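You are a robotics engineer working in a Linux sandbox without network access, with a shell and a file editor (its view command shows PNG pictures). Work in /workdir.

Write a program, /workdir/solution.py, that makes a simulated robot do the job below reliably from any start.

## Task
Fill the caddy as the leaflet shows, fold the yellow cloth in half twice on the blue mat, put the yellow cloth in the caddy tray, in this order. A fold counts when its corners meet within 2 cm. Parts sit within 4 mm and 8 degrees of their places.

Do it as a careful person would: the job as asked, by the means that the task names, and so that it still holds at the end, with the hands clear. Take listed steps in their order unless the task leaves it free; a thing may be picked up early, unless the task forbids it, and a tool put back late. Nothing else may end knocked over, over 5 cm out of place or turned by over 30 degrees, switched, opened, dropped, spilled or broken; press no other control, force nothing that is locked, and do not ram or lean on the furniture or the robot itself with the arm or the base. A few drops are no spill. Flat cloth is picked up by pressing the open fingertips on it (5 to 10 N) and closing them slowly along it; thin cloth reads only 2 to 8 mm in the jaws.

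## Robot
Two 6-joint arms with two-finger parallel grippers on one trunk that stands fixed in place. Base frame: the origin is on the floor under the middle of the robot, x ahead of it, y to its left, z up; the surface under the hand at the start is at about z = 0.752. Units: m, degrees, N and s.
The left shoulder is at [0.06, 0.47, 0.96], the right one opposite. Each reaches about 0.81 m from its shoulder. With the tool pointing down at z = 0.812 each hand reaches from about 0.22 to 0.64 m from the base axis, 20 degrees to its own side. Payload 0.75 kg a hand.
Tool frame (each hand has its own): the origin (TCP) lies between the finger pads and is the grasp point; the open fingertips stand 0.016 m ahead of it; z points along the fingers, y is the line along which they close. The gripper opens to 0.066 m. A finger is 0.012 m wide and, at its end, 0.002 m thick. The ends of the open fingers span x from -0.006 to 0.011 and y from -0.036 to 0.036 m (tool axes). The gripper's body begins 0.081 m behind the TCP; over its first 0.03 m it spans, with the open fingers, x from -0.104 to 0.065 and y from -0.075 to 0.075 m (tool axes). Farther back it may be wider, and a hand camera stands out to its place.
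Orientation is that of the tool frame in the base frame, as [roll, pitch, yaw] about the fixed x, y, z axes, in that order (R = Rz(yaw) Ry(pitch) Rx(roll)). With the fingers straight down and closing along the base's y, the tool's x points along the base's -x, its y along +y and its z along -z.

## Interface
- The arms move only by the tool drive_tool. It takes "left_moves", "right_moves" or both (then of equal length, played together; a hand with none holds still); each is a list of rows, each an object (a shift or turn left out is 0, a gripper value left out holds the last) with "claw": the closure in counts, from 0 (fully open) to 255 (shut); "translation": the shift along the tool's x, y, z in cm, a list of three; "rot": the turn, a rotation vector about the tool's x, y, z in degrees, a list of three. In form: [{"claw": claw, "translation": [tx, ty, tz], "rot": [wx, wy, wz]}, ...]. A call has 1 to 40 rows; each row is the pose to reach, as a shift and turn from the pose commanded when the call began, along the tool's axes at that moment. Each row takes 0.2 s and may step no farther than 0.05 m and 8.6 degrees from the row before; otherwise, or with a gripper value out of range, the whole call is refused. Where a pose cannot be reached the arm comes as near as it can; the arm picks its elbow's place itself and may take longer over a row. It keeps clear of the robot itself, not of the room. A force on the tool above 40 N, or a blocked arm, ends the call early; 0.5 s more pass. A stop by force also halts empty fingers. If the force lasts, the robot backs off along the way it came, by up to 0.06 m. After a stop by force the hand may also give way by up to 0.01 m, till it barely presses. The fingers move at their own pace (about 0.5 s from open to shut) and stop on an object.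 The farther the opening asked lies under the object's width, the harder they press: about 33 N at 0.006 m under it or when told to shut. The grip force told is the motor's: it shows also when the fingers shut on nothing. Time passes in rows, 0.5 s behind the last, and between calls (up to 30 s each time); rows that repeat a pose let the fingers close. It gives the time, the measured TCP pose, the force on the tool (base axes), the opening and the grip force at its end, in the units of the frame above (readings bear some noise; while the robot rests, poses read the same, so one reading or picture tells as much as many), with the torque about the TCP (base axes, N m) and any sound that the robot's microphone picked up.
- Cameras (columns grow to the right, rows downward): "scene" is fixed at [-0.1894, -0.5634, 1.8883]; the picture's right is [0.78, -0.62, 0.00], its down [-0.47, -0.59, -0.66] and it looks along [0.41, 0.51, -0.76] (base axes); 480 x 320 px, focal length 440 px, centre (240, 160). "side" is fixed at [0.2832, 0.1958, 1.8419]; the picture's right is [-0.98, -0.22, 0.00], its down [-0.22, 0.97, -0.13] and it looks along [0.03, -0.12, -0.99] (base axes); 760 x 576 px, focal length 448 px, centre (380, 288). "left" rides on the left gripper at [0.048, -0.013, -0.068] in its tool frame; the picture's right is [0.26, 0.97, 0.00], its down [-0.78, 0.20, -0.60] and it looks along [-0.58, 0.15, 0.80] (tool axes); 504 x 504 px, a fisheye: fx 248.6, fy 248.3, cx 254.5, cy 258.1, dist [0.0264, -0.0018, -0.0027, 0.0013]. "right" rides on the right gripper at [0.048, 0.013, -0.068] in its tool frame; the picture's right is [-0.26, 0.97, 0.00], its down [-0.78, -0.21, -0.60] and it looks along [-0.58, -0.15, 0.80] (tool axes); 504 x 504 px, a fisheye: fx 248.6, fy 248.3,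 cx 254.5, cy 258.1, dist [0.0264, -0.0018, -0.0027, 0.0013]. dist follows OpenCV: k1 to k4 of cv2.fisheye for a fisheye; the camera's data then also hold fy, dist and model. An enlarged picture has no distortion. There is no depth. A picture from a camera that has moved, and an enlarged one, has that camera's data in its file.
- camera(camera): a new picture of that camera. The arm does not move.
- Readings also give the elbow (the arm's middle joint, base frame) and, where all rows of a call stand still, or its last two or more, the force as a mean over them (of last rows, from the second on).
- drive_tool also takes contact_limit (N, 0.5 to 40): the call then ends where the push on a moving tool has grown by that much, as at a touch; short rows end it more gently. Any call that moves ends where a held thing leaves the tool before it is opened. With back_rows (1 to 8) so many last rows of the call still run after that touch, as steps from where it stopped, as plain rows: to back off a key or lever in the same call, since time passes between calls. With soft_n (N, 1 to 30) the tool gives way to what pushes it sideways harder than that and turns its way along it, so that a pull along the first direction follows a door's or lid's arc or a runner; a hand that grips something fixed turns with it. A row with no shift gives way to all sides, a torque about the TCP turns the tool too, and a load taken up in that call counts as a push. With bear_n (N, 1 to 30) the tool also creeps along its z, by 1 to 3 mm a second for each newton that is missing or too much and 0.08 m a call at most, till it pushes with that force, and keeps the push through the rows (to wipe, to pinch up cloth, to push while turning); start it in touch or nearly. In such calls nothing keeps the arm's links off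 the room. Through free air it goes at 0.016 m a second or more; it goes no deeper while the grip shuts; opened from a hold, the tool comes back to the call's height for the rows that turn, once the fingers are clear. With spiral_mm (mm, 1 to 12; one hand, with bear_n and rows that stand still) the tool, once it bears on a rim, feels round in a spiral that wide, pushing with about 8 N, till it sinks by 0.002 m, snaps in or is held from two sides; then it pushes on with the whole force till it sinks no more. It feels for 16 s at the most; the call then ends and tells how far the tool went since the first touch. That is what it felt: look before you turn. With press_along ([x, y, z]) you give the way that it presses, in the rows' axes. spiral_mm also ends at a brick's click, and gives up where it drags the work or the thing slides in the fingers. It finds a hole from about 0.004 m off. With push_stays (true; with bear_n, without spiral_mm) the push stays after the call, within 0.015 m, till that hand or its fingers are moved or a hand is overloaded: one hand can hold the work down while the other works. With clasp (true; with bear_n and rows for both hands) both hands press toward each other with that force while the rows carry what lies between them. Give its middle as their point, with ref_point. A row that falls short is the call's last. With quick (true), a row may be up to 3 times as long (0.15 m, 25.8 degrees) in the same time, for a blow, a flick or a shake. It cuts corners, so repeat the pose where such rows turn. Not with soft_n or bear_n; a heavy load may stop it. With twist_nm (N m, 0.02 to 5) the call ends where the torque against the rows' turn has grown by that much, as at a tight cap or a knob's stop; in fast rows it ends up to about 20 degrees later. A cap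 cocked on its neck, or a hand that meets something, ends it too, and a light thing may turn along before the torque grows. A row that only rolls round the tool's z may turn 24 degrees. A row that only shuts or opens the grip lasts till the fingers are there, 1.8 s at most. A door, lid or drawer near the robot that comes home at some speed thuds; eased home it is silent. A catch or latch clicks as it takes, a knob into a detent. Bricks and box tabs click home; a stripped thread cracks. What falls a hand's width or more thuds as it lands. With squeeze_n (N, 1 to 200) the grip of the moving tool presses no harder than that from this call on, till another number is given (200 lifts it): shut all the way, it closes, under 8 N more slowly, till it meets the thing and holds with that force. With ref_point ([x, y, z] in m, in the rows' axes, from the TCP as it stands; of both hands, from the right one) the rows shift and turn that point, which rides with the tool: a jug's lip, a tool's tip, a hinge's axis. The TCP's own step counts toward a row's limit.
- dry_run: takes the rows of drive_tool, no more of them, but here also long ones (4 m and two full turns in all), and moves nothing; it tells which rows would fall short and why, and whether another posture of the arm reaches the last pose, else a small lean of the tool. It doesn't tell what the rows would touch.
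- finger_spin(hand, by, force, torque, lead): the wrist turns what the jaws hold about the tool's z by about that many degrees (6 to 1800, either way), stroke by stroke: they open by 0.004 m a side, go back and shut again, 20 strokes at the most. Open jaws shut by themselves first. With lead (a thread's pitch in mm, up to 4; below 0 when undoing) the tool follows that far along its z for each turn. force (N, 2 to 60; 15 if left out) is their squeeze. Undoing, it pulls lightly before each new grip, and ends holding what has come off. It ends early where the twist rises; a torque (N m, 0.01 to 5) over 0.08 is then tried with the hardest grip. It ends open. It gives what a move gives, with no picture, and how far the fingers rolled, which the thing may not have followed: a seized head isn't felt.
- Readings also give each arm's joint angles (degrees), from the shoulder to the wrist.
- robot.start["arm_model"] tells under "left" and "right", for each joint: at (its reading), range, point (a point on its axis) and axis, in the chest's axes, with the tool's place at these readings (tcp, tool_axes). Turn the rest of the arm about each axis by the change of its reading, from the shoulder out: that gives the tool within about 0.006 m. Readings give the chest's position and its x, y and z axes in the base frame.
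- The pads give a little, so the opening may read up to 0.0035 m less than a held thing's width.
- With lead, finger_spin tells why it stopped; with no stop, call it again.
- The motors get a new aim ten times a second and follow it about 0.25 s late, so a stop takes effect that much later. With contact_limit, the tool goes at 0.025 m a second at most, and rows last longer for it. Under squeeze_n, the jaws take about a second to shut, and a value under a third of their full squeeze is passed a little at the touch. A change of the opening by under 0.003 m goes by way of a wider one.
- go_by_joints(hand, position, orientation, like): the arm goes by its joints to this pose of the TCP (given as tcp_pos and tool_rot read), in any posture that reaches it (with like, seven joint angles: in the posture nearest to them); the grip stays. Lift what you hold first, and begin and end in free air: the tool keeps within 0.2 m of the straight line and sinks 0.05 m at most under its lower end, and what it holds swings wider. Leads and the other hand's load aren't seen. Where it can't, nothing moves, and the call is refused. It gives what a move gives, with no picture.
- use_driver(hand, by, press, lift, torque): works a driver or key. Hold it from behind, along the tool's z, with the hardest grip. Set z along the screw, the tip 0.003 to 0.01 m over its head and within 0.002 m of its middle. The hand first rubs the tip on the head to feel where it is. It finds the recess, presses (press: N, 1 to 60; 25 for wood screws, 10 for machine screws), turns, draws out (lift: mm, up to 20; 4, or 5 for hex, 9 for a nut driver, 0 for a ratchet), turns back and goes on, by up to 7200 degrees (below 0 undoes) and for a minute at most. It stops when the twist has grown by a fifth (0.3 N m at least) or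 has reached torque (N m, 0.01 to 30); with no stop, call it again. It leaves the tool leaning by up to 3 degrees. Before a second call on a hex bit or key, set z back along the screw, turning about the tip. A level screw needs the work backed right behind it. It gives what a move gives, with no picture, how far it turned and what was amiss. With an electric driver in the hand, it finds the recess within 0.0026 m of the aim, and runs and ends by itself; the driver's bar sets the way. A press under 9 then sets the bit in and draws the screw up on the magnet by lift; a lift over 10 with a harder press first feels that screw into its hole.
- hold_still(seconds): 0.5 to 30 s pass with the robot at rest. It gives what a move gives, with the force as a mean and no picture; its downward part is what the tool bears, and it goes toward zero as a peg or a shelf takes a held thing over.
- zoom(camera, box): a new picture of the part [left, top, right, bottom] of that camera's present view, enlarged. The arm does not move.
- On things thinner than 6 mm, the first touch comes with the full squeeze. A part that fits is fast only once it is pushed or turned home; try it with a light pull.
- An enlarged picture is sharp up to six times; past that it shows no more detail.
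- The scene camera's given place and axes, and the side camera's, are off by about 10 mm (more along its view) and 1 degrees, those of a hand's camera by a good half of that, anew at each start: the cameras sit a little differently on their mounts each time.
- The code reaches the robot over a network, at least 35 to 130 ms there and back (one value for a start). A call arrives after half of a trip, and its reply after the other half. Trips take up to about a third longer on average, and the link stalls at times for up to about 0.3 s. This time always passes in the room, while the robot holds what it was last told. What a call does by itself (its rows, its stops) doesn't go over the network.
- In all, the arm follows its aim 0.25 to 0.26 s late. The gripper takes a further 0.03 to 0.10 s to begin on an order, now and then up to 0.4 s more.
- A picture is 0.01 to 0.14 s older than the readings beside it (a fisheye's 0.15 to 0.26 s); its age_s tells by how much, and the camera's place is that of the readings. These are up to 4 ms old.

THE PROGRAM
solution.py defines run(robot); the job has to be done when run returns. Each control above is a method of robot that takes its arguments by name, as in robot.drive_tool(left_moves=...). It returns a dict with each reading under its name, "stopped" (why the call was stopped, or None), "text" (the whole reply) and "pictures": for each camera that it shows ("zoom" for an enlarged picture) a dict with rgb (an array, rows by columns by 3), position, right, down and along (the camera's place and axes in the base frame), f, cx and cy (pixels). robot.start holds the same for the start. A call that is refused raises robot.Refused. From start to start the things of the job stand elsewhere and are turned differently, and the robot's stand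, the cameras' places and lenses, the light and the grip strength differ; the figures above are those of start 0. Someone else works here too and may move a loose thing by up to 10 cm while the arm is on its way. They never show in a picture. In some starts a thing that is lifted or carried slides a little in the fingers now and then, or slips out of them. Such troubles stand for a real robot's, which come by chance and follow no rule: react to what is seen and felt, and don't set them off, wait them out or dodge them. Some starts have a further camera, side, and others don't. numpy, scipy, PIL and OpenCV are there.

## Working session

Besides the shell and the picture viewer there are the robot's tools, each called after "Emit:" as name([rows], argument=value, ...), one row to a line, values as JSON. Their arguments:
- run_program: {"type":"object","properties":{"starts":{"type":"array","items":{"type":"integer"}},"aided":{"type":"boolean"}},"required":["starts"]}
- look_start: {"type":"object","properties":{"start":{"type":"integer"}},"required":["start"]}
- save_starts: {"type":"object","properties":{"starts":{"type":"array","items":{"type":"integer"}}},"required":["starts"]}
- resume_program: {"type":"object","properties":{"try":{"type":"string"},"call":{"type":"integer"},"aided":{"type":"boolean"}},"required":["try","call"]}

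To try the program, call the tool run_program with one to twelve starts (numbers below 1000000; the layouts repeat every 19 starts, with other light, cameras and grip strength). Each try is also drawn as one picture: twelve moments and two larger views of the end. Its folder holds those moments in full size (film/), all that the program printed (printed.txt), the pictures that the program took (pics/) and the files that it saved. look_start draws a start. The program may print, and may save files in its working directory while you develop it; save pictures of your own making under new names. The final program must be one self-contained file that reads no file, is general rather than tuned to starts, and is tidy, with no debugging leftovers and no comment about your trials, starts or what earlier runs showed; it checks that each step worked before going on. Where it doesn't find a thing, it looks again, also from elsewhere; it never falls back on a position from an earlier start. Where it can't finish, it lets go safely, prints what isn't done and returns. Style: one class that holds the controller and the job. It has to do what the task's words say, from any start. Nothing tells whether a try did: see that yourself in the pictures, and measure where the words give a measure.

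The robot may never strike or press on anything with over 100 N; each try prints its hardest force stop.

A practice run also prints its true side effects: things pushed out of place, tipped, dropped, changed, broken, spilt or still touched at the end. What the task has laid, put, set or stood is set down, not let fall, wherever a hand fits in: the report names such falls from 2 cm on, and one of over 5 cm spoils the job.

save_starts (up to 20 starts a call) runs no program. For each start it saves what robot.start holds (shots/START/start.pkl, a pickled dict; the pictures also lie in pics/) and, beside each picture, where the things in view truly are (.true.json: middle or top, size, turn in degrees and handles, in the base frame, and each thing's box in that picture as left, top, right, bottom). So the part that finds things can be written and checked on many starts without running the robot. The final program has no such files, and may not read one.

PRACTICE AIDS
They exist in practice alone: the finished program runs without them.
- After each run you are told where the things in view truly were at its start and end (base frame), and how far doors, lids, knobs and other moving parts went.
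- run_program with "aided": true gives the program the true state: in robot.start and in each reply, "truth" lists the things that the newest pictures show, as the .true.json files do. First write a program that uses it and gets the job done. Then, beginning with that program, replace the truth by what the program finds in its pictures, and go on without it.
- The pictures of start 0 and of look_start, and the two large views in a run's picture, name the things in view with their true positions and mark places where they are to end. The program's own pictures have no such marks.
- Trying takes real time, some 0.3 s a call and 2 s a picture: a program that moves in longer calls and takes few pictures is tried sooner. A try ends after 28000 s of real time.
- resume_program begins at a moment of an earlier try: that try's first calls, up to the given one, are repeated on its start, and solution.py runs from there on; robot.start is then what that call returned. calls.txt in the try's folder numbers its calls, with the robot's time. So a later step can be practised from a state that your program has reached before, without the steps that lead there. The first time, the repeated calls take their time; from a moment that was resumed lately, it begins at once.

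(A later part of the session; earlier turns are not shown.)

```bash
cd /workdir && cat src/a_head.py src/h_spread.py src/e_setup.py
```

```text
"""Fill the cleaning caddy, fold the yellow cloth twice on the mat and put it in the tray.

All positions are in the mat's frame: the origin lies under the middle of the mat, x points away
from the robot, y to its left and z is the height above the floor. The hand cameras see the mat's
edges, and from them each arm learns how its true pose differs from its readings.
"""
from contextlib import suppress
from types import SimpleNamespace

import cv2
import numpy as np
from scipy import ndimage
from scipy.optimize import least_squares
from scipy.spatial.transform import Rotation

HANDS = ("left", "right")
SIDE = {"left": 1, "right": -1}
JOINTS = [0, 1, 3, 4, 5, 6]
UP = np.array([0.0, 0.0, 1.0])

TABLE_TOP, MAT_TOP, MAT_HALF, MAT_ROUND = 0.750, 0.752, 0.184, 0.0155
CLOTH_SIDE, SEEN_SIDE, CORNER_SPAN, LEAST_SPAN, FOLD_Y = 0.29, 0.284, 0.272, 0.227, 0.015
LAYER, GRIP_GAP = 0.002, 0.0005
FULL_GAP, TIP_AHEAD, TIP_CORNER = 0.066, 0.016, 0.0058
WRIST_BEHIND, WRIST_REACH, ARM_LENGTH, ELBOW_OFFSET, TRUNK_ROOM = 0.2, 0.575, 0.606, 0.197, 0.235

# The middle of a hand camera's free view, in the tool's axes.
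SIGHT = np.array([-0.2, 0.0, 1.0])

# Stiffness of each joint in N m per radian, and half the band in which it sticks.
STIFFNESS = np.array([43, 265, 227, 10.4, 37, 10.4])
FRICTION = np.radians([0.22, 0.62, 0.38, 0.10, 0.08, 0.22])

# Prior of an arm's pose error: joint zeros, base shift and tilt, tool shift and tilt, outward shift.
ERROR_MEAN = np.r_[np.zeros(8), -0.002, np.zeros(4), -0.002, 0, 0, -0.0023]
ERROR_SPREAD = np.r_[np.radians([3, 0.3, 0.7, 2.2, 1.3, 2.2]), 0.025, 0.025, 0.003, np.radians([0.3, 0.3]),
                     0.002, 0.002, 0.0012, np.radians([0.4, 0.4]), 0.0008]


    # Spreading the cloth

    def find_cloth(self, height=0.38):
        """A picture of the whole cloth from above, and its outline."""
        for spot in (self.cloth_at, (-0.02, 0.12), (0.02, 0.3), (-0.03, -0.25), (-0.1, 0.05)):
            self.cloth_at = np.array(spot)
            for _ in range(3):
                hand = HANDS[int(self.cloth_at[1] < -0.04)]
                self.make_room(hand)
                picture = self.look_at(hand, self.cloth_at, height, 0)
                rim = cloth_outline(picture)
                if not len(rim):
                    break
                self.cloth_at, before = (rim.min(0) + rim.max(0)) / 2, self.cloth_at
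                if np.linalg.norm(self.cloth_at - before) < 0.07:
                    return picture, rim
        raise RuntimeError("the yellow cloth was not found")

    def take_tip(self, hand, xy, away, yaw=None, beside=0.0):
        """Look closely at a tip of the cloth that points some way and scoop it up, or the edge beside it; gives the tip, or None."""
        yaw = self.outward(hand, xy) if yaw is None else yaw
        for inside in (0.024, 0.028, 0.032):
            picture = self.look_at(hand, xy, 0.17, yaw)
            if np.linalg.norm(cloth_outline(picture) - xy, axis=1).min(initial=1) > 0.04:
                xy = tip_near(picture, xy, away, 0.15).xy
                picture = self.look_at(hand, xy, 0.17, yaw)
            tip = tip_near(picture, xy, away, 0.045)
            xy = tip.xy
            if beside:
                tip = tip_near(picture, xy - beside * away, along(heading(away) - 80), 0.8 * beside)
            if self.scoop(hand, tip.xy, tip.inward, yaw, inside):
                tip.tab = inside - 0.012
                return tip
        return None

    def draw_out(self, xy, away, goal):
        """Draw a tip of the cloth low over the table to a goal with the left hand, which pulls the edges behind it straight."""
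        self.make_room("left")
        if not self.take_tip("left", xy, away, -60):
            raise RuntimeError("a tip of the cloth could not be taken")
        start, end = self.tip("left"), at(goal, MAT_TOP + 0.01)
        inward = 55 if goal[1] < 0.05 else -30
        self.carry({"left": [(start + share * (end - start) + height * UP, inward - 90) for share, height in (
            (0.15, 0.045), (0.8, 0.045), (1, 0))]}, pace=0.025, rest=1)
        self.release({"left": -0.015 * along(inward)})
        self.cloth_at = goal + 0.2 * along(inward)

    def near_right(self):
        """A place on the mat where both hands can take a corner."""
        return self.shoulder("right")[:2] + [0.275, 0.49]

    def take_any_tip(self, picture, rim, attempt):
        """Take the cloth into the left hand by a tip that is sharp and near, another one at each attempt."""
        tips = []
        for away in along(np.arange(0, 360, 30)).T:
            tip = tip_near(picture, rim[np.argmax(rim @ away)], away, 0.01)
            reach = self.reach("left", tip.xy)
            if reach < 0.63 and tip.xy[0] > -0.2 and all(np.linalg.norm(tip.xy - other[1]) > 0.03 for other in tips):
                tips.append((tip.angle / 180 + 15 * max(reach - 0.55, 0), tip.xy, -tip.inward))
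        tips.sort(key=lambda tip: tip[0])
        return any(self.take_tip("left", *tips[(attempt + k) % len(tips)][1:]) for k in range(min(len(tips), 2)))

    def fetch(self, picture, rim, attempt):
        """Pinch the cloth where it lies with the nearer hand and lay it on the near side of the mat."""
        spots = rim.mean(0) + disc(0.12, 0.015)
        spots = spots[on_cloth(picture, spots[:, None] + disc(0.025, 0.0125)).all(1)]
        hand = HANDS[int(rim[:, 1].mean() < 0)]
        self.make_room(hand)
        for xy in sorted(spots, key=lambda spot: self.reach(hand, spot))[attempt % 3::3][:6]:
            yaw = self.outward(hand, xy)
            if self.scoop(hand, xy - 0.015 * along(yaw + 90), along(yaw + 90), yaw, 0.035):
                self.carry({hand: [(at(xy, 1.12), yaw), ((-0.08, -0.08, 1.12), yaw), ((-0.08, 0, 0.9), yaw),
                                   ((-0.08, 0.08, 0.79), yaw)]})
                self.cloth_at, self.poor_rounds = np.array([-0.08, 0.02]), 2
                return self.release({hand: 0})

    def span(self):
        return np.linalg.norm(self.tip("left") - self.tip("right"))

    @staticmethod
    def pair(y, span, *stations):
        """Way points for both hands side by side; a station is their x, their z and how far they are turned inward."""
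        return {hand: [((x, y + SIDE[hand] * span / 2, z), -SIDE[hand] * turn) for x, z, turn in stations] for hand in HANDS}

    def hanging_length(self):
        """How far the cloth hangs down from the left hand, as the right one sees it."""
        self.move("right", np.array([-0.17, -0.36, 0.92]), frame(70, 20), rest=2, gap=FULL_GAP)
        picture, top = self.snap("right"), self.tip("left")
        parts = blobs(cloth_mask(picture["image"]), 200)
        if not parts:
            raise RuntimeError("the cloth does not hang from the left hand")
        way = rays(picture, outline(parts[0])[0])
        reach = way[:, :2] @ (top - picture["eye"])[:2] / (way[:, :2] ** 2).sum(1)
        return np.clip(top[2] - (picture["eye"][2] + reach * way[:, 2]).min(), 0.15, 0.4)

    def stretch(self, y, most):
        """Lift the cloth with both hands and part them to a span, or until it is taut; gives their span."""
        lifted = {hand: [(self.tip(hand) + 0.08 * UP, -SIDE[hand] * 90 if self.span() > 0.25 else self.yaw(hand))] for hand in HANDS}
        for span in np.maximum(most - np.array([0.045, 0.02, 0]), LEAST_SPAN):
            ways = self.pair(y, span, (-0.12, 1.07, 90))
            self.carry({hand: lifted.pop(hand, []) + way for hand, way in ways.items()}, rest=1)
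            if span - self.span() > 0.012:
                return max(self.span() - 0.005, LEAST_SPAN)
        return span

    def trail(self, y, span, drop, end):
        """Draw the cloth that hangs from both hands onto the mat, away from the robot."""
        x, z = -0.2, MAT_TOP + drop
        self.cloth_at = np.array([-0.05, y])
        self.carry(self.pair(y, span, (x, 1.07, 90), (x, z + 0.008, 90)), rest=2)
        self.carry(self.pair(y, span, (x + 0.07, z - 0.03, 90), (x + 0.16, z - 0.1, 90), (end, 0.84, 90)), pace=0.025, rest=1)

    def lay_down(self, y, span):
        """Lower the held edge behind the part that lies on the mat, and let go of it."""
        self.carry(self.pair(y, span, (0.02, 0.775, 90)))
        self.release(dict.fromkeys(HANDS, 0))

    def spread(self, picture, rim, attempt):
        """Take the cloth hand over hand by its lowest corners; gives the places of two neighbouring ones, or None."""
        self.make_room("left")
        if not self.take_any_tip(picture, rim, attempt):
            return self.fetch(picture, rim, attempt)
        start, way = self.shoulder("right")[:2] + [0.29, 0.37], along(72)
        self.carry({"left": [(self.tip("left") + 0.25 * UP, -30), (at(start, 1.2), -30)]}, rest=1)
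        drop = self.hanging_length()
        self.cloth_at = start + 0.2 * way
        self.carry({"left": [(at(start + ahead * way, MAT_TOP + height), -30) for ahead, height in (
            (0, drop + 0.012), (0.09, drop - 0.03), (0.19, drop - 0.1), (drop + 0.04, 0.03))]}, pace=0.025)
        if drop < 0.28:
            return self.release({"left": 0})
        # Held by two opposite corners, the cloth would hang with the other two on top of each other.
        by_corner = drop > 0.37
        xy = tip_near(self.look_at("right", start + 0.07 * way, 0.27), start, -way, 0.25).xy
        if not self.take_tip("right", xy, -way, beside=0.055 * by_corner):
            raise RuntimeError("the cloth's lowest corner could not be taken")
        span = drop - 0.025 - 0.035 * by_corner
        y = max(FOLD_Y, span / 2 - 0.115)
        span = self.stretch(y, span)
        self.trail(y, span, 0.24, 0.06)
        self.lay_down(y, span)
        rim = self.find_cloth()[1]
        goal = self.near_right() if by_corner else np.array([-0.15, 0.13])
        self.draw_out(rim[np.argmin(rim[:, 0])], along(180), goal)
        rim = self.find_cloth()[1]
        return [rim[np.argmax(rim @ along(way))] for way in ((105, -135) if by_corner else (150, -100))]
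    # Getting ready

    def locate_mat(self, picture):
        """Put the origin at the middle of the mat, roughly, as a picture shows it."""
        mask = mat_mask(picture["image"])
        if mask.sum() < 600:
            return False
        xy = on_plane(picture, outline(mask)[0], MAT_TOP)
        middle, size, angle = cv2.minAreaRect(xy.astype(np.float32))
        if min(size) < 1.4 * MAT_HALF or max(size) > 2.7 * MAT_HALF:
            return False
        turn = rot(-UP * np.radians(wrap(angle, 90)))
        self.to_mat = (turn @ self.to_mat[0], turn @ (self.to_mat[1] - at(middle, 0)))
        return True

    def park_pose(self, hand):
        return at(self.shoulder(hand)[:2] + [0.3, -0.08 * SIDE[hand]], 1.03), frame(-15 * SIDE[hand])

    def park(self, *hands):
        """Take hands up and back to their own sides."""
        lifted = {hand: self.within_reach(hand, raised(self.pose(hand), max(0.93 - self.pose(hand)[0][2], 0))) for hand in hands}
        with suppress(RuntimeError):
            if self.follow({hand: [lifted[hand], self.park_pose(hand)] for hand in hands}):
                return
        for hand in hands:
            with suppress(RuntimeError):
                self.move(hand, *lifted[hand])
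            start, goal = self.arm[hand].q, self.posture(hand, *self.park_pose(hand))
            self.play({hand: list(np.linspace(start, goal, int(np.abs(goal - start).sum() / 0.07) + 2))})

    def get_ready(self):
        """Find the mat and calibrate both hands over it."""
        self.park(*HANDS)
        fixed = [name for name in ("side", "scene") if name in self.robot.start["pictures"]]
        if not any(self.locate_mat(self.snap(name)) for name in fixed):
            for hand in HANDS:
                self.move(hand, at(self.shoulder(hand)[:2] + [0.33, -0.33 * SIDE[hand]], 1.06), frame(), rest=2)
                found = self.locate_mat(self.snap(hand))
                self.park(hand)
                if found:
                    break
            else:
                raise RuntimeError("the blue mat was not found")
        for hand in ("right", "left"):
            side = SIDE[hand]
            for x, y, z, yaw in ((-0.09, -0.04, 0.93, 0), (-0.06, 0, 0.91, -20), (-0.1, 0.03, 0.92, -40)):
                spot = np.array([x, y if hand == "right" else y + 0.06, z])
                self.move(hand, spot, frame(side * yaw, self.lean(hand, spot), self.outward(hand, spot)), rest=2)
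                if self.learn_eye(hand):
                    break
            else:
                raise RuntimeError(f"the {hand} fingertips were not found in the hand's camera")
            image = self.look(hand)["image"]
            self.arm[hand].gain = MAT_COLOUR / np.median(image[mat_mask(image)], 0)
            if hand == "right":
                self.park(hand)
```

```bash
cd /workdir && cat src/g_items.py
```

```text
    # Finding the caddy and the items

    def close_up(self, hand, point, half):
        """An enlarged picture of what lies within some distance of a point."""
        picture = dict(self.arm[hand].view, camera=hand)
        self.place_eye(picture, *self.pose(hand))
        size = min(picture["f"] * np.arctan2(half, np.linalg.norm(point - picture["eye"])), 190)
        middle = np.clip(project(picture, point), size, picture["rgb"].shape[0] - size)
        return self.snap(hand, np.r_[middle - size, middle + size])

    def make_room(self, hand):
        """Take the other hand back to its own side."""
        other = HANDS[hand == "left"]
        if np.linalg.norm(self.pose(other)[0] - self.park_pose(other)[0]) > 0.03:
            self.park(other)

    def socket(self, item):
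        origin, axes = self.caddy
        return at(origin[:2] + axes[:2, :2] @ item.socket, SOCKET_FLOOR), axes

    def locate_caddy(self):
        self.make_room("right")
        for x, y, yaw in ((-0.03, -0.27, 40), (-0.05, -0.33, 0), (-0.03, -0.22, 70), (-0.08, -0.4, 20), (-0.06, -0.15, 40)):
            picture = self.look_at("right", np.array([x, y]), 0.38, yaw)
            score, pose = find_caddy(picture)
            if self.caddy is not None:
                guesses = [turned(self.caddy, yaw) for yaw in range(-9, 10, 3)]
                score, pose = max((score, pose), fit_caddy(picture, guesses, 0.024), key=lambda one: one[0])
            if score > 0.5 - 0.03 * len(self.placed):
                self.caddy = pose
                return picture
        raise RuntimeError("the caddy was not found")

    def in_socket(self, picture, item):
        """Whether a picture shows an item standing at the bottom of its socket."""
        socket = self.socket(item)
        shifts = np.concatenate([level_shifts(0.003, 0.0015) + height * UP for height in np.arange(-0.002, 0.032, 0.002)])
        score, pose = match(picture, item, socket, shifts, BAR_TOP, 0.002, 0.3)
        return score > 0.55 and match(picture, item, socket, level_shifts(0.003, 0.001), BAR_TOP, 0.002, 0.3)[0] > 0.85 * score

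    def note_items(self, picture, least=0.55):
        """Note where a picture shows the loose items; gives the names of those that it shows."""
        found = {item.name: find_item(picture, item, self.caddy) for item in ITEMS if item not in self.placed}
        found = {name: pose for name, (score, pose) in found.items() if score > least}
        self.seen.update(found)
        return set(found)

    def survey(self, wanted, near=None):
        """Look over the table, first near a place and then from more sides, until the wanted items have been seen."""
        views = [("left", -0.08, 0.27, -60), ("left", -0.05, 0.12, 0), ("left", -0.02, 0.33, 10), ("left", -0.12, 0.36, -100),
                 ("right", -0.05, -0.1, 40), ("right", -0.03, -0.3, 0), ("right", -0.1, -0.4, 70), ("right", 0.08, -0.3, 90)]
        if near is not None:
            views.sort(key=lambda view: np.linalg.norm(view[1:3] - near[:2]))
        missing = {item.name for item in wanted}
        for least in (0.55, 0.38):
            for hand, x, y, yaw in views:
                self.make_room(hand)
                picture = self.look_at(hand, np.array([x, y]), 0.38, yaw)
                missing -= self.note_items(picture, least)
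                if hand == "left" and y > 0.2:
                    self.heap = np.pad(cloth_outline(picture, 0.765)[::4], ((0, 0), (0, 1)), constant_values=0.79)
                if not missing:
                    return
        raise RuntimeError(f"the {min(missing)} was not found")

    def obstacles(self, item, caddy=True):
        """Points on all that stands on the table, but for one item."""
        things = [(other, self.socket(other) if other in self.placed else self.seen.get(other.name))
                  for other in ITEMS if other is not item] + [(CADDY, self.caddy)] * caddy
        return np.concatenate([np.ones((1, 3))] + [pose[0] + shape.edges[::5, :3] @ pose[1].T
                                                   for shape, pose in things if pose is not None])

    # Planning how to hold an item

    def reaches(self, hand, pose, reach=0.59):
        wrist = pose[0] - WRIST_BEHIND * pose[1][:, 2]
        if (np.linalg.norm(wrist - self.shoulder(hand)) > reach or np.linalg.norm((wrist - self.to_mat[1])[:2]) < TRUNK_ROOM
                or any(np.linalg.norm(wrist - spot) < 0.02 for spot in self.balked)):
            return False
        try:
            q = self.posture(hand, *pose)
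        except RuntimeError:
            return False
        return q[4] > 0.2 and abs(q[5]) < 2.6

    def best_hold(self, hand, item, pose, grasp, gap, lift=0.05):
        """The tool's pose that holds an item at a place with the most room round the hand, and that room."""
        points, options = self.obstacles(item), [(-1, None, -1)]
        for turn in np.arange(0, 360 if is_upright(pose) else 1, 90 if item.square else 15):
            hold = compose(turned(pose, turn), inverse(grasp))
            twist = abs(wrap(heading(hold[1][:, 1]) - 90 - self.outward(hand, pose[0])))
            if twist < 135 and self.reaches(hand, hold) and self.reaches(hand, raised(hold, lift), 0.595):
                room = hand_distance(points, hold, gap)
                options.append((min(room, 0.014) - 2.5e-5 * twist, hold, room))
        return max(options, key=lambda option: option[0])[1:]

    def grasp_of(self, item, tilt):
        """An item's pose in the tool's axes. A steep tilt is for one that lies, so the fingertips stay off the table."""
        axes, lean = frame(0, tilt), np.radians(90 - abs(tilt))
        back = TIP_AHEAD - (item.width / 2 - 0.002 - 0.006 * np.sin(lean)) / np.cos(lean) if abs(tilt) > 45 else 0
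        return inverse((min(item.grip, 0.05 if abs(tilt) == 90 else 1) * UP - back * axes[:, 2], axes))

    def plan_grasp(self, hand, item, goal, pose=None):
        """How a hand can take an item so as to leave it at a goal: the tool's pose, its opening and the grasp."""
        pose = pose or self.seen[item.name]
        tilts = range(0, 25, 3) if is_upright(pose) else (55, -50) if is_upright(goal) else (-90, 90)
        for least, spare in ((0.005, 0.022), (0.003, 0.014), (0.0005, 0.009)):
            for tilt in tilts:
                grasp, gap = self.grasp_of(item, tilt), 2 * item.radius + spare
                first, last = ((p[0], p[1] * [-1, -1, 1]) if tilt > 45 and not is_upright(p) else p for p in (pose, goal))
                hold, room = self.best_hold(hand, item, first, grasp, gap, 0.07)
                if room > least and self.best_hold(hand, item, last, grasp, item.width + 0.008)[1] > least:
                    return hold, gap, grasp
        return None

    def free_spot(self, item, hands=HANDS):
        """A free place on the mat within easy reach of some hands."""
        spots = disc(0.22, 0.01)
        spots = spots[np.abs(spots).max(1) < MAT_HALF - 0.035]
        room = np.linalg.norm(spots[:, None] - np.r_[self.obstacles(item), self.heap][:, :2], axis=-1).min(1)
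        far = np.max([np.linalg.norm(spots - self.shoulder(hand)[:2], axis=1) for hand in hands], 0)
        wide = 0.07 if is_upright(self.seen.get(item.name, self.caddy)) else 0.11
        return spots[np.argmin(far + 5 * np.maximum(wide - room, 0))]

    def next_step(self, item):
        """The hand that is to move an item next, and where to."""
        pose, yaw = self.seen[item.name], heading(self.caddy[1][:, 0])
        relay = standing(self.free_spot(item), yaw, MAT_TOP)
        nearest = sorted(HANDS, key=lambda hand: np.linalg.norm(pose[0] - self.shoulder(hand)))
        steps = [("right", self.socket(item))] * bool(is_upright(pose)) + [(hand, relay) for hand in nearest]
        if not is_upright(pose):
            steps += [(hand, lying(item, relay[0], yaw, MAT_TOP, 0.05)) for hand in nearest for yaw in (50, -50, 80, -80, 110, -110, 20, -20)]
        for hand, goal in steps:
            if self.plan_grasp(hand, item, goal) and (is_upright(goal) or any(self.plan_grasp(h, item, relay, goal) for h in HANDS)):
                return hand, goal
        return None, None

    # Moving items

    def aim_at(self, hand, item, goal):
        """Go over an item and look at it closely, following it if it has been moved; tells if it is there."""
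        for _ in range(3):
            pose, plan = self.seen[item.name], self.plan_grasp(hand, item, goal)
            if plan is None:
                return False
            middle = pose[0] + 0.55 * item.height * pose[1][:, 2]
            if is_upright(pose):
                self.travel(hand, raised(plan[0], item.height - item.grip + TIP_AHEAD + 0.012), gap=plan[1], rest=2)
                picture = self.look(hand)
            else:
                picture = self.look_at(hand, middle[:2], 0.22)
            self.note_items(picture)
            if np.linalg.norm(self.seen[item.name][0] - pose[0]) < 0.006:
                score, pose = fit_resting(self.close_up(hand, middle, 0.06), item, [self.seen[item.name]])
                self.seen[item.name] = pose
                if score < 0.36:
                    del self.seen[item.name]
                return score >= 0.36
        return False

    def pick(self, hand, item, goal):
        """Take an item; tells if it is held."""
        self.make_room(hand)
        upright = is_upright(self.seen[item.name])
        plan = self.aim_at(hand, item, goal) and is_upright(self.seen[item.name]) == upright and self.plan_grasp(hand, item, goal)
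        if not plan:
            return False
        hold, gap, grasp = plan
        pose = self.seen.pop(item.name)
        above = raised(hold, item.height - item.grip + TIP_AHEAD + 0.008 if is_upright(pose) else 0.04)
        self.travel(hand, above, gap=gap, rest=1)
        self.settle({hand: above}, 0.002)
        self.follow({hand: [hold]}, pace=0.015, rest=1)
        self.settle({hand: hold}, tries=2)
        if np.linalg.norm(self.pose(hand)[0] - hold[0]) > 0.012:
            self.balked.append(hold[0] - WRIST_BEHIND * hold[1][:, 2])
        else:
            self.jaws([hand], 0, rows=5)
            self.jaws([hand], 0, rows=2)
        if abs(self.gap(hand) - item.width) > 0.006:
            self.let_go(hand, item)
            return False
        self.grasp = compose(inverse(self.pose(hand)), pose)[0] * [1, 0, 1], grasp[1]
        return True

    def let_go(self, hand, item):
        """Open the fingers and lift them clear of an item."""
        self.jaws([hand], max(2 * item.radius + 0.008, self.gap(hand) + 0.004), rows=4)
        position, axes = self.pose(hand)
        self.grasp, height = None, item.height - item.grip + TIP_AHEAD + 0.012
        for back in (0, 0.02, 0.04):
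            end = position + height * UP - at(back * along(self.outward(hand, position)), 0), axes
            if self.reaches(hand, end, 0.597):
                break
        self.follow({hand: [(position + height * 0.7 * UP, axes), end]}, pace=0.015, rest=1)

    def check_grasp(self, hand, item):
        """Measure how an item sits in the fingers; gives the picture, or None if the item is gone."""
        if self.gap(hand) < 0.005:
            return None
        foot, axes = compose(self.pose(hand), self.grasp)
        picture = self.close_up(hand, foot + 0.5 * item.grip * axes[:, 2], 0.06)
        if self.grasp[1][0, 2] < 0.6:
            self.last_fit = picture, fit_held(picture, item, self.grasp)
            self.grasp = self.last_fit[1][1]
        picture["known"] = [(item, compose(picture["tool"], self.grasp))] + [(other, self.socket(other)) for other in self.placed]
        return picture

    def carried_room(self, item, pose, points):
        """The room round the hand and the item in it, which may slide some way down."""
        foot, axes = compose(pose, self.grasp)
        spine = foot + np.linspace(0, item.height, 5)[:, None] * axes[:, 2]
        high = points[points[:, 2] > spine[:, 2].min() - 0.03]
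        beside = np.linalg.norm(high[:, None, :2] - spine[:, :2], axis=-1).min(initial=1) - item.radius * (1.4 if item.square else 1)
        return min(beside, hand_distance(points, pose, item.width))

    def bring(self, hand, item, end):
        """Carry the held item to a pose of the tool, low over the table and round what stands there."""
        start, points = self.pose(hand), np.r_[self.obstacles(item, caddy=False), self.heap]
        low = start[0][2] + 0.018 + 0.02 * (ground(start[0], self.caddy) == SOCKET_FLOOR)
        bends = (start[0] + end[0])[:2] / 2 + disc(0.27, 0.03)
        bends = bends[(bends[:, 0] > min(start[0][0], -0.17)) & (bends[:, 0] < 0.15) & (bends[:, 1] < max(start[0][1], 0.4))]
        lengths = sum(np.linalg.norm(bends - pose[0][:2], axis=1) ** 1.05 for pose in (start, end))
        for z in (max(low, end[0][2]), start[0][2] + 0.15):
            first, last = (at(start[0], z), start[1]), (at(end[0], z), end[1])
            least = min(0.015, *(self.carried_room(item, pose, points) - 0.0015 for pose in (first, last)))
            for bend in bends[np.argsort(lengths)[:120]]:
                way = [first, (at(bend, z), start[1]), last]
                if all(self.reaches(hand, pose, 0.597) for pose in way) and all(
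                        self.carried_room(item, pose, points) > least
                        for pose in self.spaced({hand: way}, 0.012)[hand] if pose[0][2] > z - 0.002):
                    with suppress(RuntimeError):
                        return self.follow({hand: way + [end]}, pace=0.025, rest=2)
        return self.follow({hand: [raised(start, 0.02), end]}, pace=0.02, rest=2)

    def hold_for(self, hand, item, goal):
        """The tool's pose that stands the held item upright at a goal, with the hand's present heading."""
        yaw = heading(compose(self.pose(hand), self.grasp)[1][:, 0])
        yaw -= wrap(yaw - heading(goal[1][:, 0]), 90) * item.square
        return compose(standing(goal[0], yaw, goal[0][2]), inverse(self.grasp))

    def put_down(self, hand, item, goal):
        """Set the held item down on the mat."""
        if not is_upright(goal) and compose(self.pose(hand), self.grasp)[1][2, 0] < 0:
            goal = goal[0], goal[1] * [-1, -1, 1]
        hold = self.best_hold(hand, item, goal, self.grasp, item.width + 0.008, 0.02)[0]
        if hold is None:
            raise RuntimeError(f"the {item.name} cannot be set down")
        if not is_upright(compose(self.pose(hand), self.grasp)):
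            self.follow({hand: [raised(self.pose(hand), 0.06)]}, pace=0.02)
        self.bring(hand, item, raised(hold, 0.018 + 0.02 * (abs(self.grasp[1][0, 2]) > 0.6)))
        if is_upright(goal) and self.check_grasp(hand, item):
            hold = self.hold_for(hand, item, goal)
        if self.gap(hand) < 0.005:
            return
        self.follow({hand: [raised(hold, 0.005)]}, pace=0.008, rest=1)
        self.settle({hand: raised(hold, 0.005)}, 0.002, 2)
        self.drive({hand: self.joint_path(hand, [raised(hold, height) for height in (0.003, 0.001, 0, 0, 0)])},
                   pushes=[0, 0, 0.5, 1, 1])
        self.seen[item.name] = goal
        self.let_go(hand, item)

    def enter_socket(self, item):
        """Carry the item in the right hand over the tray to its socket and lower it in; tells if it went to the bottom."""
        hand, depth = "right", BAR_TOP - SOCKET_FLOOR
        hold = self.best_hold(hand, item, self.socket(item), self.grasp, item.width + 0.008)[0]
        if hold is None:
            return False
        self.bring(hand, item, (hold[0] + (depth + 0.011) * UP - 0.07 * self.caddy[1][:, 0], hold[1]))
        for nudge in [None, 0, 0] + [0.0018 * along(yaw) for yaw in (0, 120, 240, 60, 180, 300)]:
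            if np.ndim(nudge) == 0:
                picture = self.check_grasp(hand, item)
                if picture is None or caddy_moved(picture, self.caddy):
                    return False
                score, pose = fit_caddy(picture, [self.caddy], 0.006, 0.08)
                self.caddy_score = score
                if score > 0.3:
                    self.caddy = pose
                elif score < 0.2 and contour(picture, CADDY, pose)[3].sum() > 0.1:
                    return False
            hold = self.hold_for(hand, item, self.socket(item))
            if not self.reaches(hand, raised(hold, depth + 0.008), 0.598) or hand_distance(self.obstacles(item), hold, item.width) < 0:
                return False
            if nudge is None:
                self.follow({hand: [(at(self.pose(hand)[0], hold[0][2] + depth + 0.009), hold[1]), raised(hold, depth + 0.008)]}, pace=0.02, rest=2)
                continue
            aim = hold[0] + at(nudge * np.ones(2), 0), hold[1]
            self.follow({hand: [raised(aim, depth + 0.004)]}, pace=0.008, rest=1)
            self.settle({hand: raised(aim, depth + 0.003)}, 0.0008)
            self.follow({hand: [raised(aim, depth - 0.01)]}, pace=0.003, rest=2)
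            if self.pose(hand)[0][2] - hold[0][2] < depth - 0.006:
                self.follow({hand: [hold]}, pace=0.006, rest=1)
                self.drive({hand: self.joint_path(hand, [hold] * 3)}, pushes=[1, 2, 2])
                self.seat_miss = self.pose(hand)[0] - hold[0]
                if np.linalg.norm(self.pose(hand)[0] - hold[0]) < 0.008:
                    return True
                self.follow({hand: [raised(self.pose(hand), depth + 0.012)]}, pace=0.008, rest=1)
                return False
            self.follow({hand: [raised(aim, depth + 0.004)]}, pace=0.008, rest=2)
        return False

    def insert(self, item):
        """Set the item in the right hand into its socket, or else back on the mat, and look at the outcome."""
        hand = "right"
        if self.enter_socket(item):
            self.let_go(hand, item)
            picture = self.close_up(hand, self.socket(item)[0] + 0.6 * item.height * UP, 0.06)
            if self.in_socket(picture, item) and not caddy_moved(picture, self.caddy):
                return True
        elif self.gap(hand) > 0.005:
            self.put_down(hand, item, standing(self.free_spot(item), heading(self.caddy[1][:, 0]), MAT_TOP))
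        return self.in_socket(self.locate_caddy(), item)

    def give_up_item(self, hand, item):
        """Set down what a hand still holds, on the mat or else right where it is, and take the hand back."""
        if self.grasp is not None and self.gap(hand) > 0.005:
            try:
                self.put_down(hand, item, standing(self.free_spot(item, [hand]), 0, MAT_TOP))
            except (RuntimeError, self.robot.Refused):
                foot = compose(self.pose(hand), self.grasp)[0]
                with suppress(RuntimeError):
                    self.follow({hand: [raised(self.pose(hand), ground(foot, self.caddy) - foot[2])]}, pace=0.008, rest=2)
                    self.let_go(hand, item)
        self.park(hand)

    def place(self, item):
        """Bring an item into its socket; the left hand passes it on by way of the mat."""
        hand, self.balked = "left", []
        for _ in range(14):
            self.grasp = None
            if item.name not in self.seen:
                self.survey([item], self.pose(hand)[0])
            hand, goal = self.next_step(item)
            if hand is None:
                del self.seen[item.name]
                hand = "left"
                continue
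            try:
                if not self.pick(hand, item, goal):
                    continue
                if goal[0][2] != SOCKET_FLOOR:
                    self.put_down(hand, item, goal)
                elif self.insert(item):
                    return self.placed.append(item)
            except (RuntimeError, self.robot.Refused) as trouble:
                print(trouble)
                self.give_up_item(hand, item)
        raise RuntimeError(f"the {item.name} could not be put into its socket")

    def seen_in_socket(self, item):
        """Whether a close look from one of several sides shows an item in its socket."""
        socket = self.socket(item)[0]
        for yaw in (0, 40, -30):
            self.look_at("right", socket[:2] - 0.01 * along(yaw), 0.27, yaw)
            if self.in_socket(self.close_up("right", socket + 0.6 * item.height * UP, 0.06), item):
                return True
        return False

    def items_in_place(self):
        """The items that a new look shows in their sockets."""
        self.locate_caddy()
        picture = self.look_at("right", self.socket(ITEMS[2])[0][:2] - [0.03, 0], 0.3, 0)
        return [item for item in ITEMS if self.in_socket(picture, item) or self.seen_in_socket(item)]

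    def fill_caddy(self):
        """Bring the items into their sockets in the leaflet's order, until a last look shows all of them there."""
        self.locate_caddy()
        self.survey(ITEMS)
        for _ in range(3):
            for item in ITEMS:
                if item not in self.placed:
                    self.place(item)
            self.placed = self.items_in_place()
            if len(self.placed) == len(ITEMS):
                return
        raise RuntimeError("not all items stay in their sockets")
```

```bash
cd /workdir; ls dev; head -c 6000 runs/046_start246/out.txt
```

```text
a1.py
a10.py
a11.py
a12.py
a13.py
a14.py
a15.py
a16.py
a17.py
a18.py
a2.py
a3.py
a4.py
a5.py
a6.py
a7.py
a8.py
a9.py
b1.py
b2.py
b3.py
b4.py
b5.py
b6.py
b7.py
build.sh
c.py
cl.py
cl2.py
cl3.py
cl4.py
core0.py
d0.py
d1.py
d2.py
d3.py
d4.py
d5.py
d6.py
d7.py
d8.py
d9.py
dbg.py
e1.py
e10.py
e11.py
e12.py
e13.py
e14.py
e15.py
e16.py
e17.py
e18.py
e19.py
e2.py
e20.py
e21.py
e22.py
e23.py
e24.py
e25.py
e26.py
e27.py
e28.py
e29.py
e3.py
e30.py
e31.py
e32.py
e33.py
e34.py
e35.py
e36.py
e4.py
e5.py
e6.py
e7.py
e8.py
e9.py
ed.py
f1.py
f2.py
geo.py
k1.py
k2.py
k3.py
k4.py
k5.py
k6.py
k7.py
kin.py
lib.py
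lint.py
mock.py
mock2.py
mont.py
o.sh
p2.py
p3.py
pk.py
r.py
r2.py
r3.py
s.py
smoke.py
smoke2.py
t.py
t1.py
v.py
w.py
   look 2 right fit 1.00 sur 2.2 d [-1.7  7.4 -5.2] [-3.55 -1.84  2.7 ]
   look 4 left fit 1.00 sur 1.5 d [-7.7  8.7  1.4] [-1.21  2.41 -0.33]
   look 5 right fit 1.00 sur 1.3 d [-2.9 -0.5  1. ] [ 0.38 -0.2   0.09]
  17.5 locate_caddy -> ([-36.5, -308.7, 750.0], np.float64(-0.1)) p5
   look 6 left fit 0.95 sur 1.8 d [-2.9  3.2  1. ] [0.37 0.25 0.15]
  22.4 survey -> None p6
  22.4 next_step mist bottle -> ('left', [-140.0, -90.0, 752.0], 'from', [47.0, 144.0, 752.0], 'up') p6
  38.7 pick left mist bottle -> (True, [48.0, 145.0, 809.0], -30, [2.2, 0.0, 57.4], 0.0307) p8
  42.6 check_grasp left mist bottle -> sc 1.02 gap 30.7 foot [ 1.6  0.2 56.4] tilt [-0.1 -0.3] err [0.3 1.3 0.9] T1 p9
  51.4 let_go left mist bottle -> [-139.7, -90.3, 752.9] p9
  51.4 next_step mist bottle -> ('right', [64.0, -233.0, 754.0], 'from', [-140.0, -90.0, 752.0], 'up') p9
  70.0 pick right mist bottle -> (True, [-139.0, -91.0, 810.0], 60, [-1.0, 0.0, 58.3], 0.0305) p11
  73.3 check_grasp right mist bottle -> sc 0.79 gap 30.5 foot [-36.9  -0.6  77.1] tilt [29.  -0.1] err [ 0.7  0.1 -0.8] T33 p12
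  73.3 enter_socket mist bottle -> (False, 0) p12
  79.8 check_grasp right mist bottle -> sc 0.98 gap 30.5 foot [-36.4  -0.6  75.8] tilt [29.1 -0.1] err [1.3 0.4 1.4] T3 p13
  89.9 let_go right mist bottle -> [-139.6, -89.5, 753.1] p13
  92.7 locate_caddy -> ([-36.1, -311.4, 750.0], np.float64(0.46)) p14
  92.7 in_socket mist bottle -> False p14
  92.7 insert mist bottle -> (np.False_, 0.7, [63.3, -234.6, 754.0]) p14
  92.7 next_step mist bottle -> ('right', [63.0, -235.0, 754.0], 'from', [-140.0, -90.0, 752.0], 'up') p14
 106.1 pick right mist bottle -> (True, [-139.0, -88.0, 810.0], 60, [-0.0, 0.0, 58.3], 0.0308) p16
 109.8 check_grasp right mist bottle -> sc 1.01 gap 30.8 foot [-0.9  0.6 57.1] tilt [ 1.3 -1. ] err [-0.8  1.5  0.9] T2 p17
 113.0 check_grasp right mist bottle -> sc 1.09 gap 30.8 foot [-0.9  0.8 57.5] tilt [ 1.2 -1.3] err [-0.7  1.9  0.2] T1 p18
 122.7 check_grasp right mist bottle -> sc 1.10 gap 30.8 foot [-1.   0.9 57.7] tilt [ 1.1 -1.4] err [-0.7  2.5 -0. ] T0 p19
 134.1 enter_socket mist bottle -> (True, [-0.2, -0.3, -0.2]) p19
 137.8 let_go right mist bottle -> [62.5, -234.3, 753.8] p19
 137.8 in_socket mist bottle -> True p20
 137.8 insert mist bottle -> (True, 0.67, [63.2, -233.7, 754.0]) p20
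 137.8 next_step dusting brush -> ('left', [-140.0, -90.0, 752.0], 'from', [-104.0, 308.0, 750.0], 'up') p20
 152.6 pick left dusting brush -> (True, [-102.0, 308.0, 805.0], -14, [-0.1, -0.0, 55.2], 0.0228) p22
 157.6 check_grasp left dusting brush -> sc 0.99 gap 21.7 foot [-2.6  0.2 66.5] tilt [ 0.3 -0.1] err [0.3 1.3 0.5] T1 p23
 167.0 let_go left dusting brush -> [-140.1, -89.8, 752.6] p23
 167.0 next_step dusting brush -> ('right', [63.0, -277.0, 754.0], 'from', [-140.0, -90.0, 752.0], 'up') p23
 184.8 pick right dusting brush -> (True, [-138.0, -87.0, 812.0], 60, [4.1, 0.0, 60.5], 0.0222) p25
 188.5 check_grasp right dusting brush -> sc 0.74 gap 22.2 foot [ 2.8 -0.2 59.8] tilt [ 0.4 -0.2] err [-0.1  1.5  0.5] T2 p26
 191.6 check_grasp right dusting brush -> sc 0.86 gap 22.2 foot [ 3.3  0.2 59.6] tilt [ 0.1 -0.5] err [-0.5  1.7  0.2] T1 p27
 202.4 enter_socket dusting brush -> (True, [-0.1, 0.1, -0.1]) p27
 206.0 let_go right dusting brush -> [62.6, -276.5, 753.9] p27
 206.0 in_socket dusting brush -> True p28
 206.0 insert dusting brush -> (True, 0.62, [62.7, -276.6, 754.0]) p28
 206.0 next_step swab box -> ('left', [-140.0, -90.0, 752.0], 'from', [-131.0, 416.0, 750.0], 'up') p28
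   look 29 left fit 0.00 sur 0.0 d [0. 0. 0.] [0. 0. 0.]
 223.5 pick left swab box -> (True, [-131.0, 416.0, 811.0], 27, [-1.6, -0.0, 60.7], 0.0244) p30
   stopped 227.3 stopped in row 16 (left hand): the held thing left the tool; the commanded pose is now the
 227.3 check_grasp left swab box -> LOST gap 0.0002 p30
 230.1 survey -> None p31
 230.1 next_step swab box -> (None, None, 'from', [-99.0, 290.0, 763.0], 'LYING') p31
 233.2 survey -> None p32
 233.2 next_step swab box -> (None, None, 'from', [-128.0, 216.0, 763.0], 'LYING') p32
 236.1 survey -> None p33
 236.1 next_step swab box -> (None, None, 'from', [-99.0, 290.0, 763.0], 'LYING') p33
 239.2 survey -> None p34
 239.2 next_step swab box -> (None, None, 'from', [-99.0, 290.0, 763.0], 'LYING') p34
 242.6 survey -> None p35
 242.6 next_step swab box -> (None, None, 'from', [-99.0, 290.0, 763.0], 'LYING') p35
 245.6 survey -> None p36
 245.6 next_step swab box -> (None, None, 'from', [-128.0, 216.0, 763.0], 'LYING') p36
 248.5 survey -> None p37
 248.5 next_step swab box -> (None, None, 'from', [-128.0, 216.0, 763.0], 'LYING') p37
 251.4 survey -> None p38
 251.4 next_step swab box -> (None, None, 'from', [-99.0, 290.0, 763.0], 'LYING') p38
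 254.2 survey -> None p39
 254.2 next_step swab box -> (None, None, 'from', [-128.0, 216.0, 763.0], 'LYING') p39
 256.9 survey -> None p40
 256.9 next_step swab box -> (None, None, 'from', [-128.0, 216.0, 763.0], 'LYING') p40
 259.6 survey -> None p41
 259.6 next_step swab box -> (None, None, 'from', [-99.0, 290.0, 763.0], 'LYING') p41
 262.1 survey -> None p42
 262.1 next_step swab box -> (None, None, 'from', [-128.0, 216.0, 763.0], 'LYING') p42
 265.1 survey -> None p43
 265.1 next_step swab box -> (None, None, 'from', [-99.0, 290.0, 763.0], 'LYING') p43
Traceback (most recent call last):
  File "solution.py", line 1897, in run
    try: j = Dbg.begin(robot, globals().get('CK')); experiment(j)
                                                    ~~~~~~~~~~^^^
  File "solution.py", line 2007, in experiment
    j.get_ready();j.fill_caddy();j.park(*HANDS);j.checkpoint('filled');j.dump();os.rename('log.pkl','items.pkl');del j.pics[:]
                  ~~~~~~~~~~~~^^
  File "solution.py", line 1468, in fill_caddy
    self.place(item)
    ~~~~~~~~~~^^^^^^
  File "solution.py", line 1444, in place
    raise RuntimeError(f"the {item.name} could not be put into its socket")
RuntimeError: the swab box could not be put into its socket
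```

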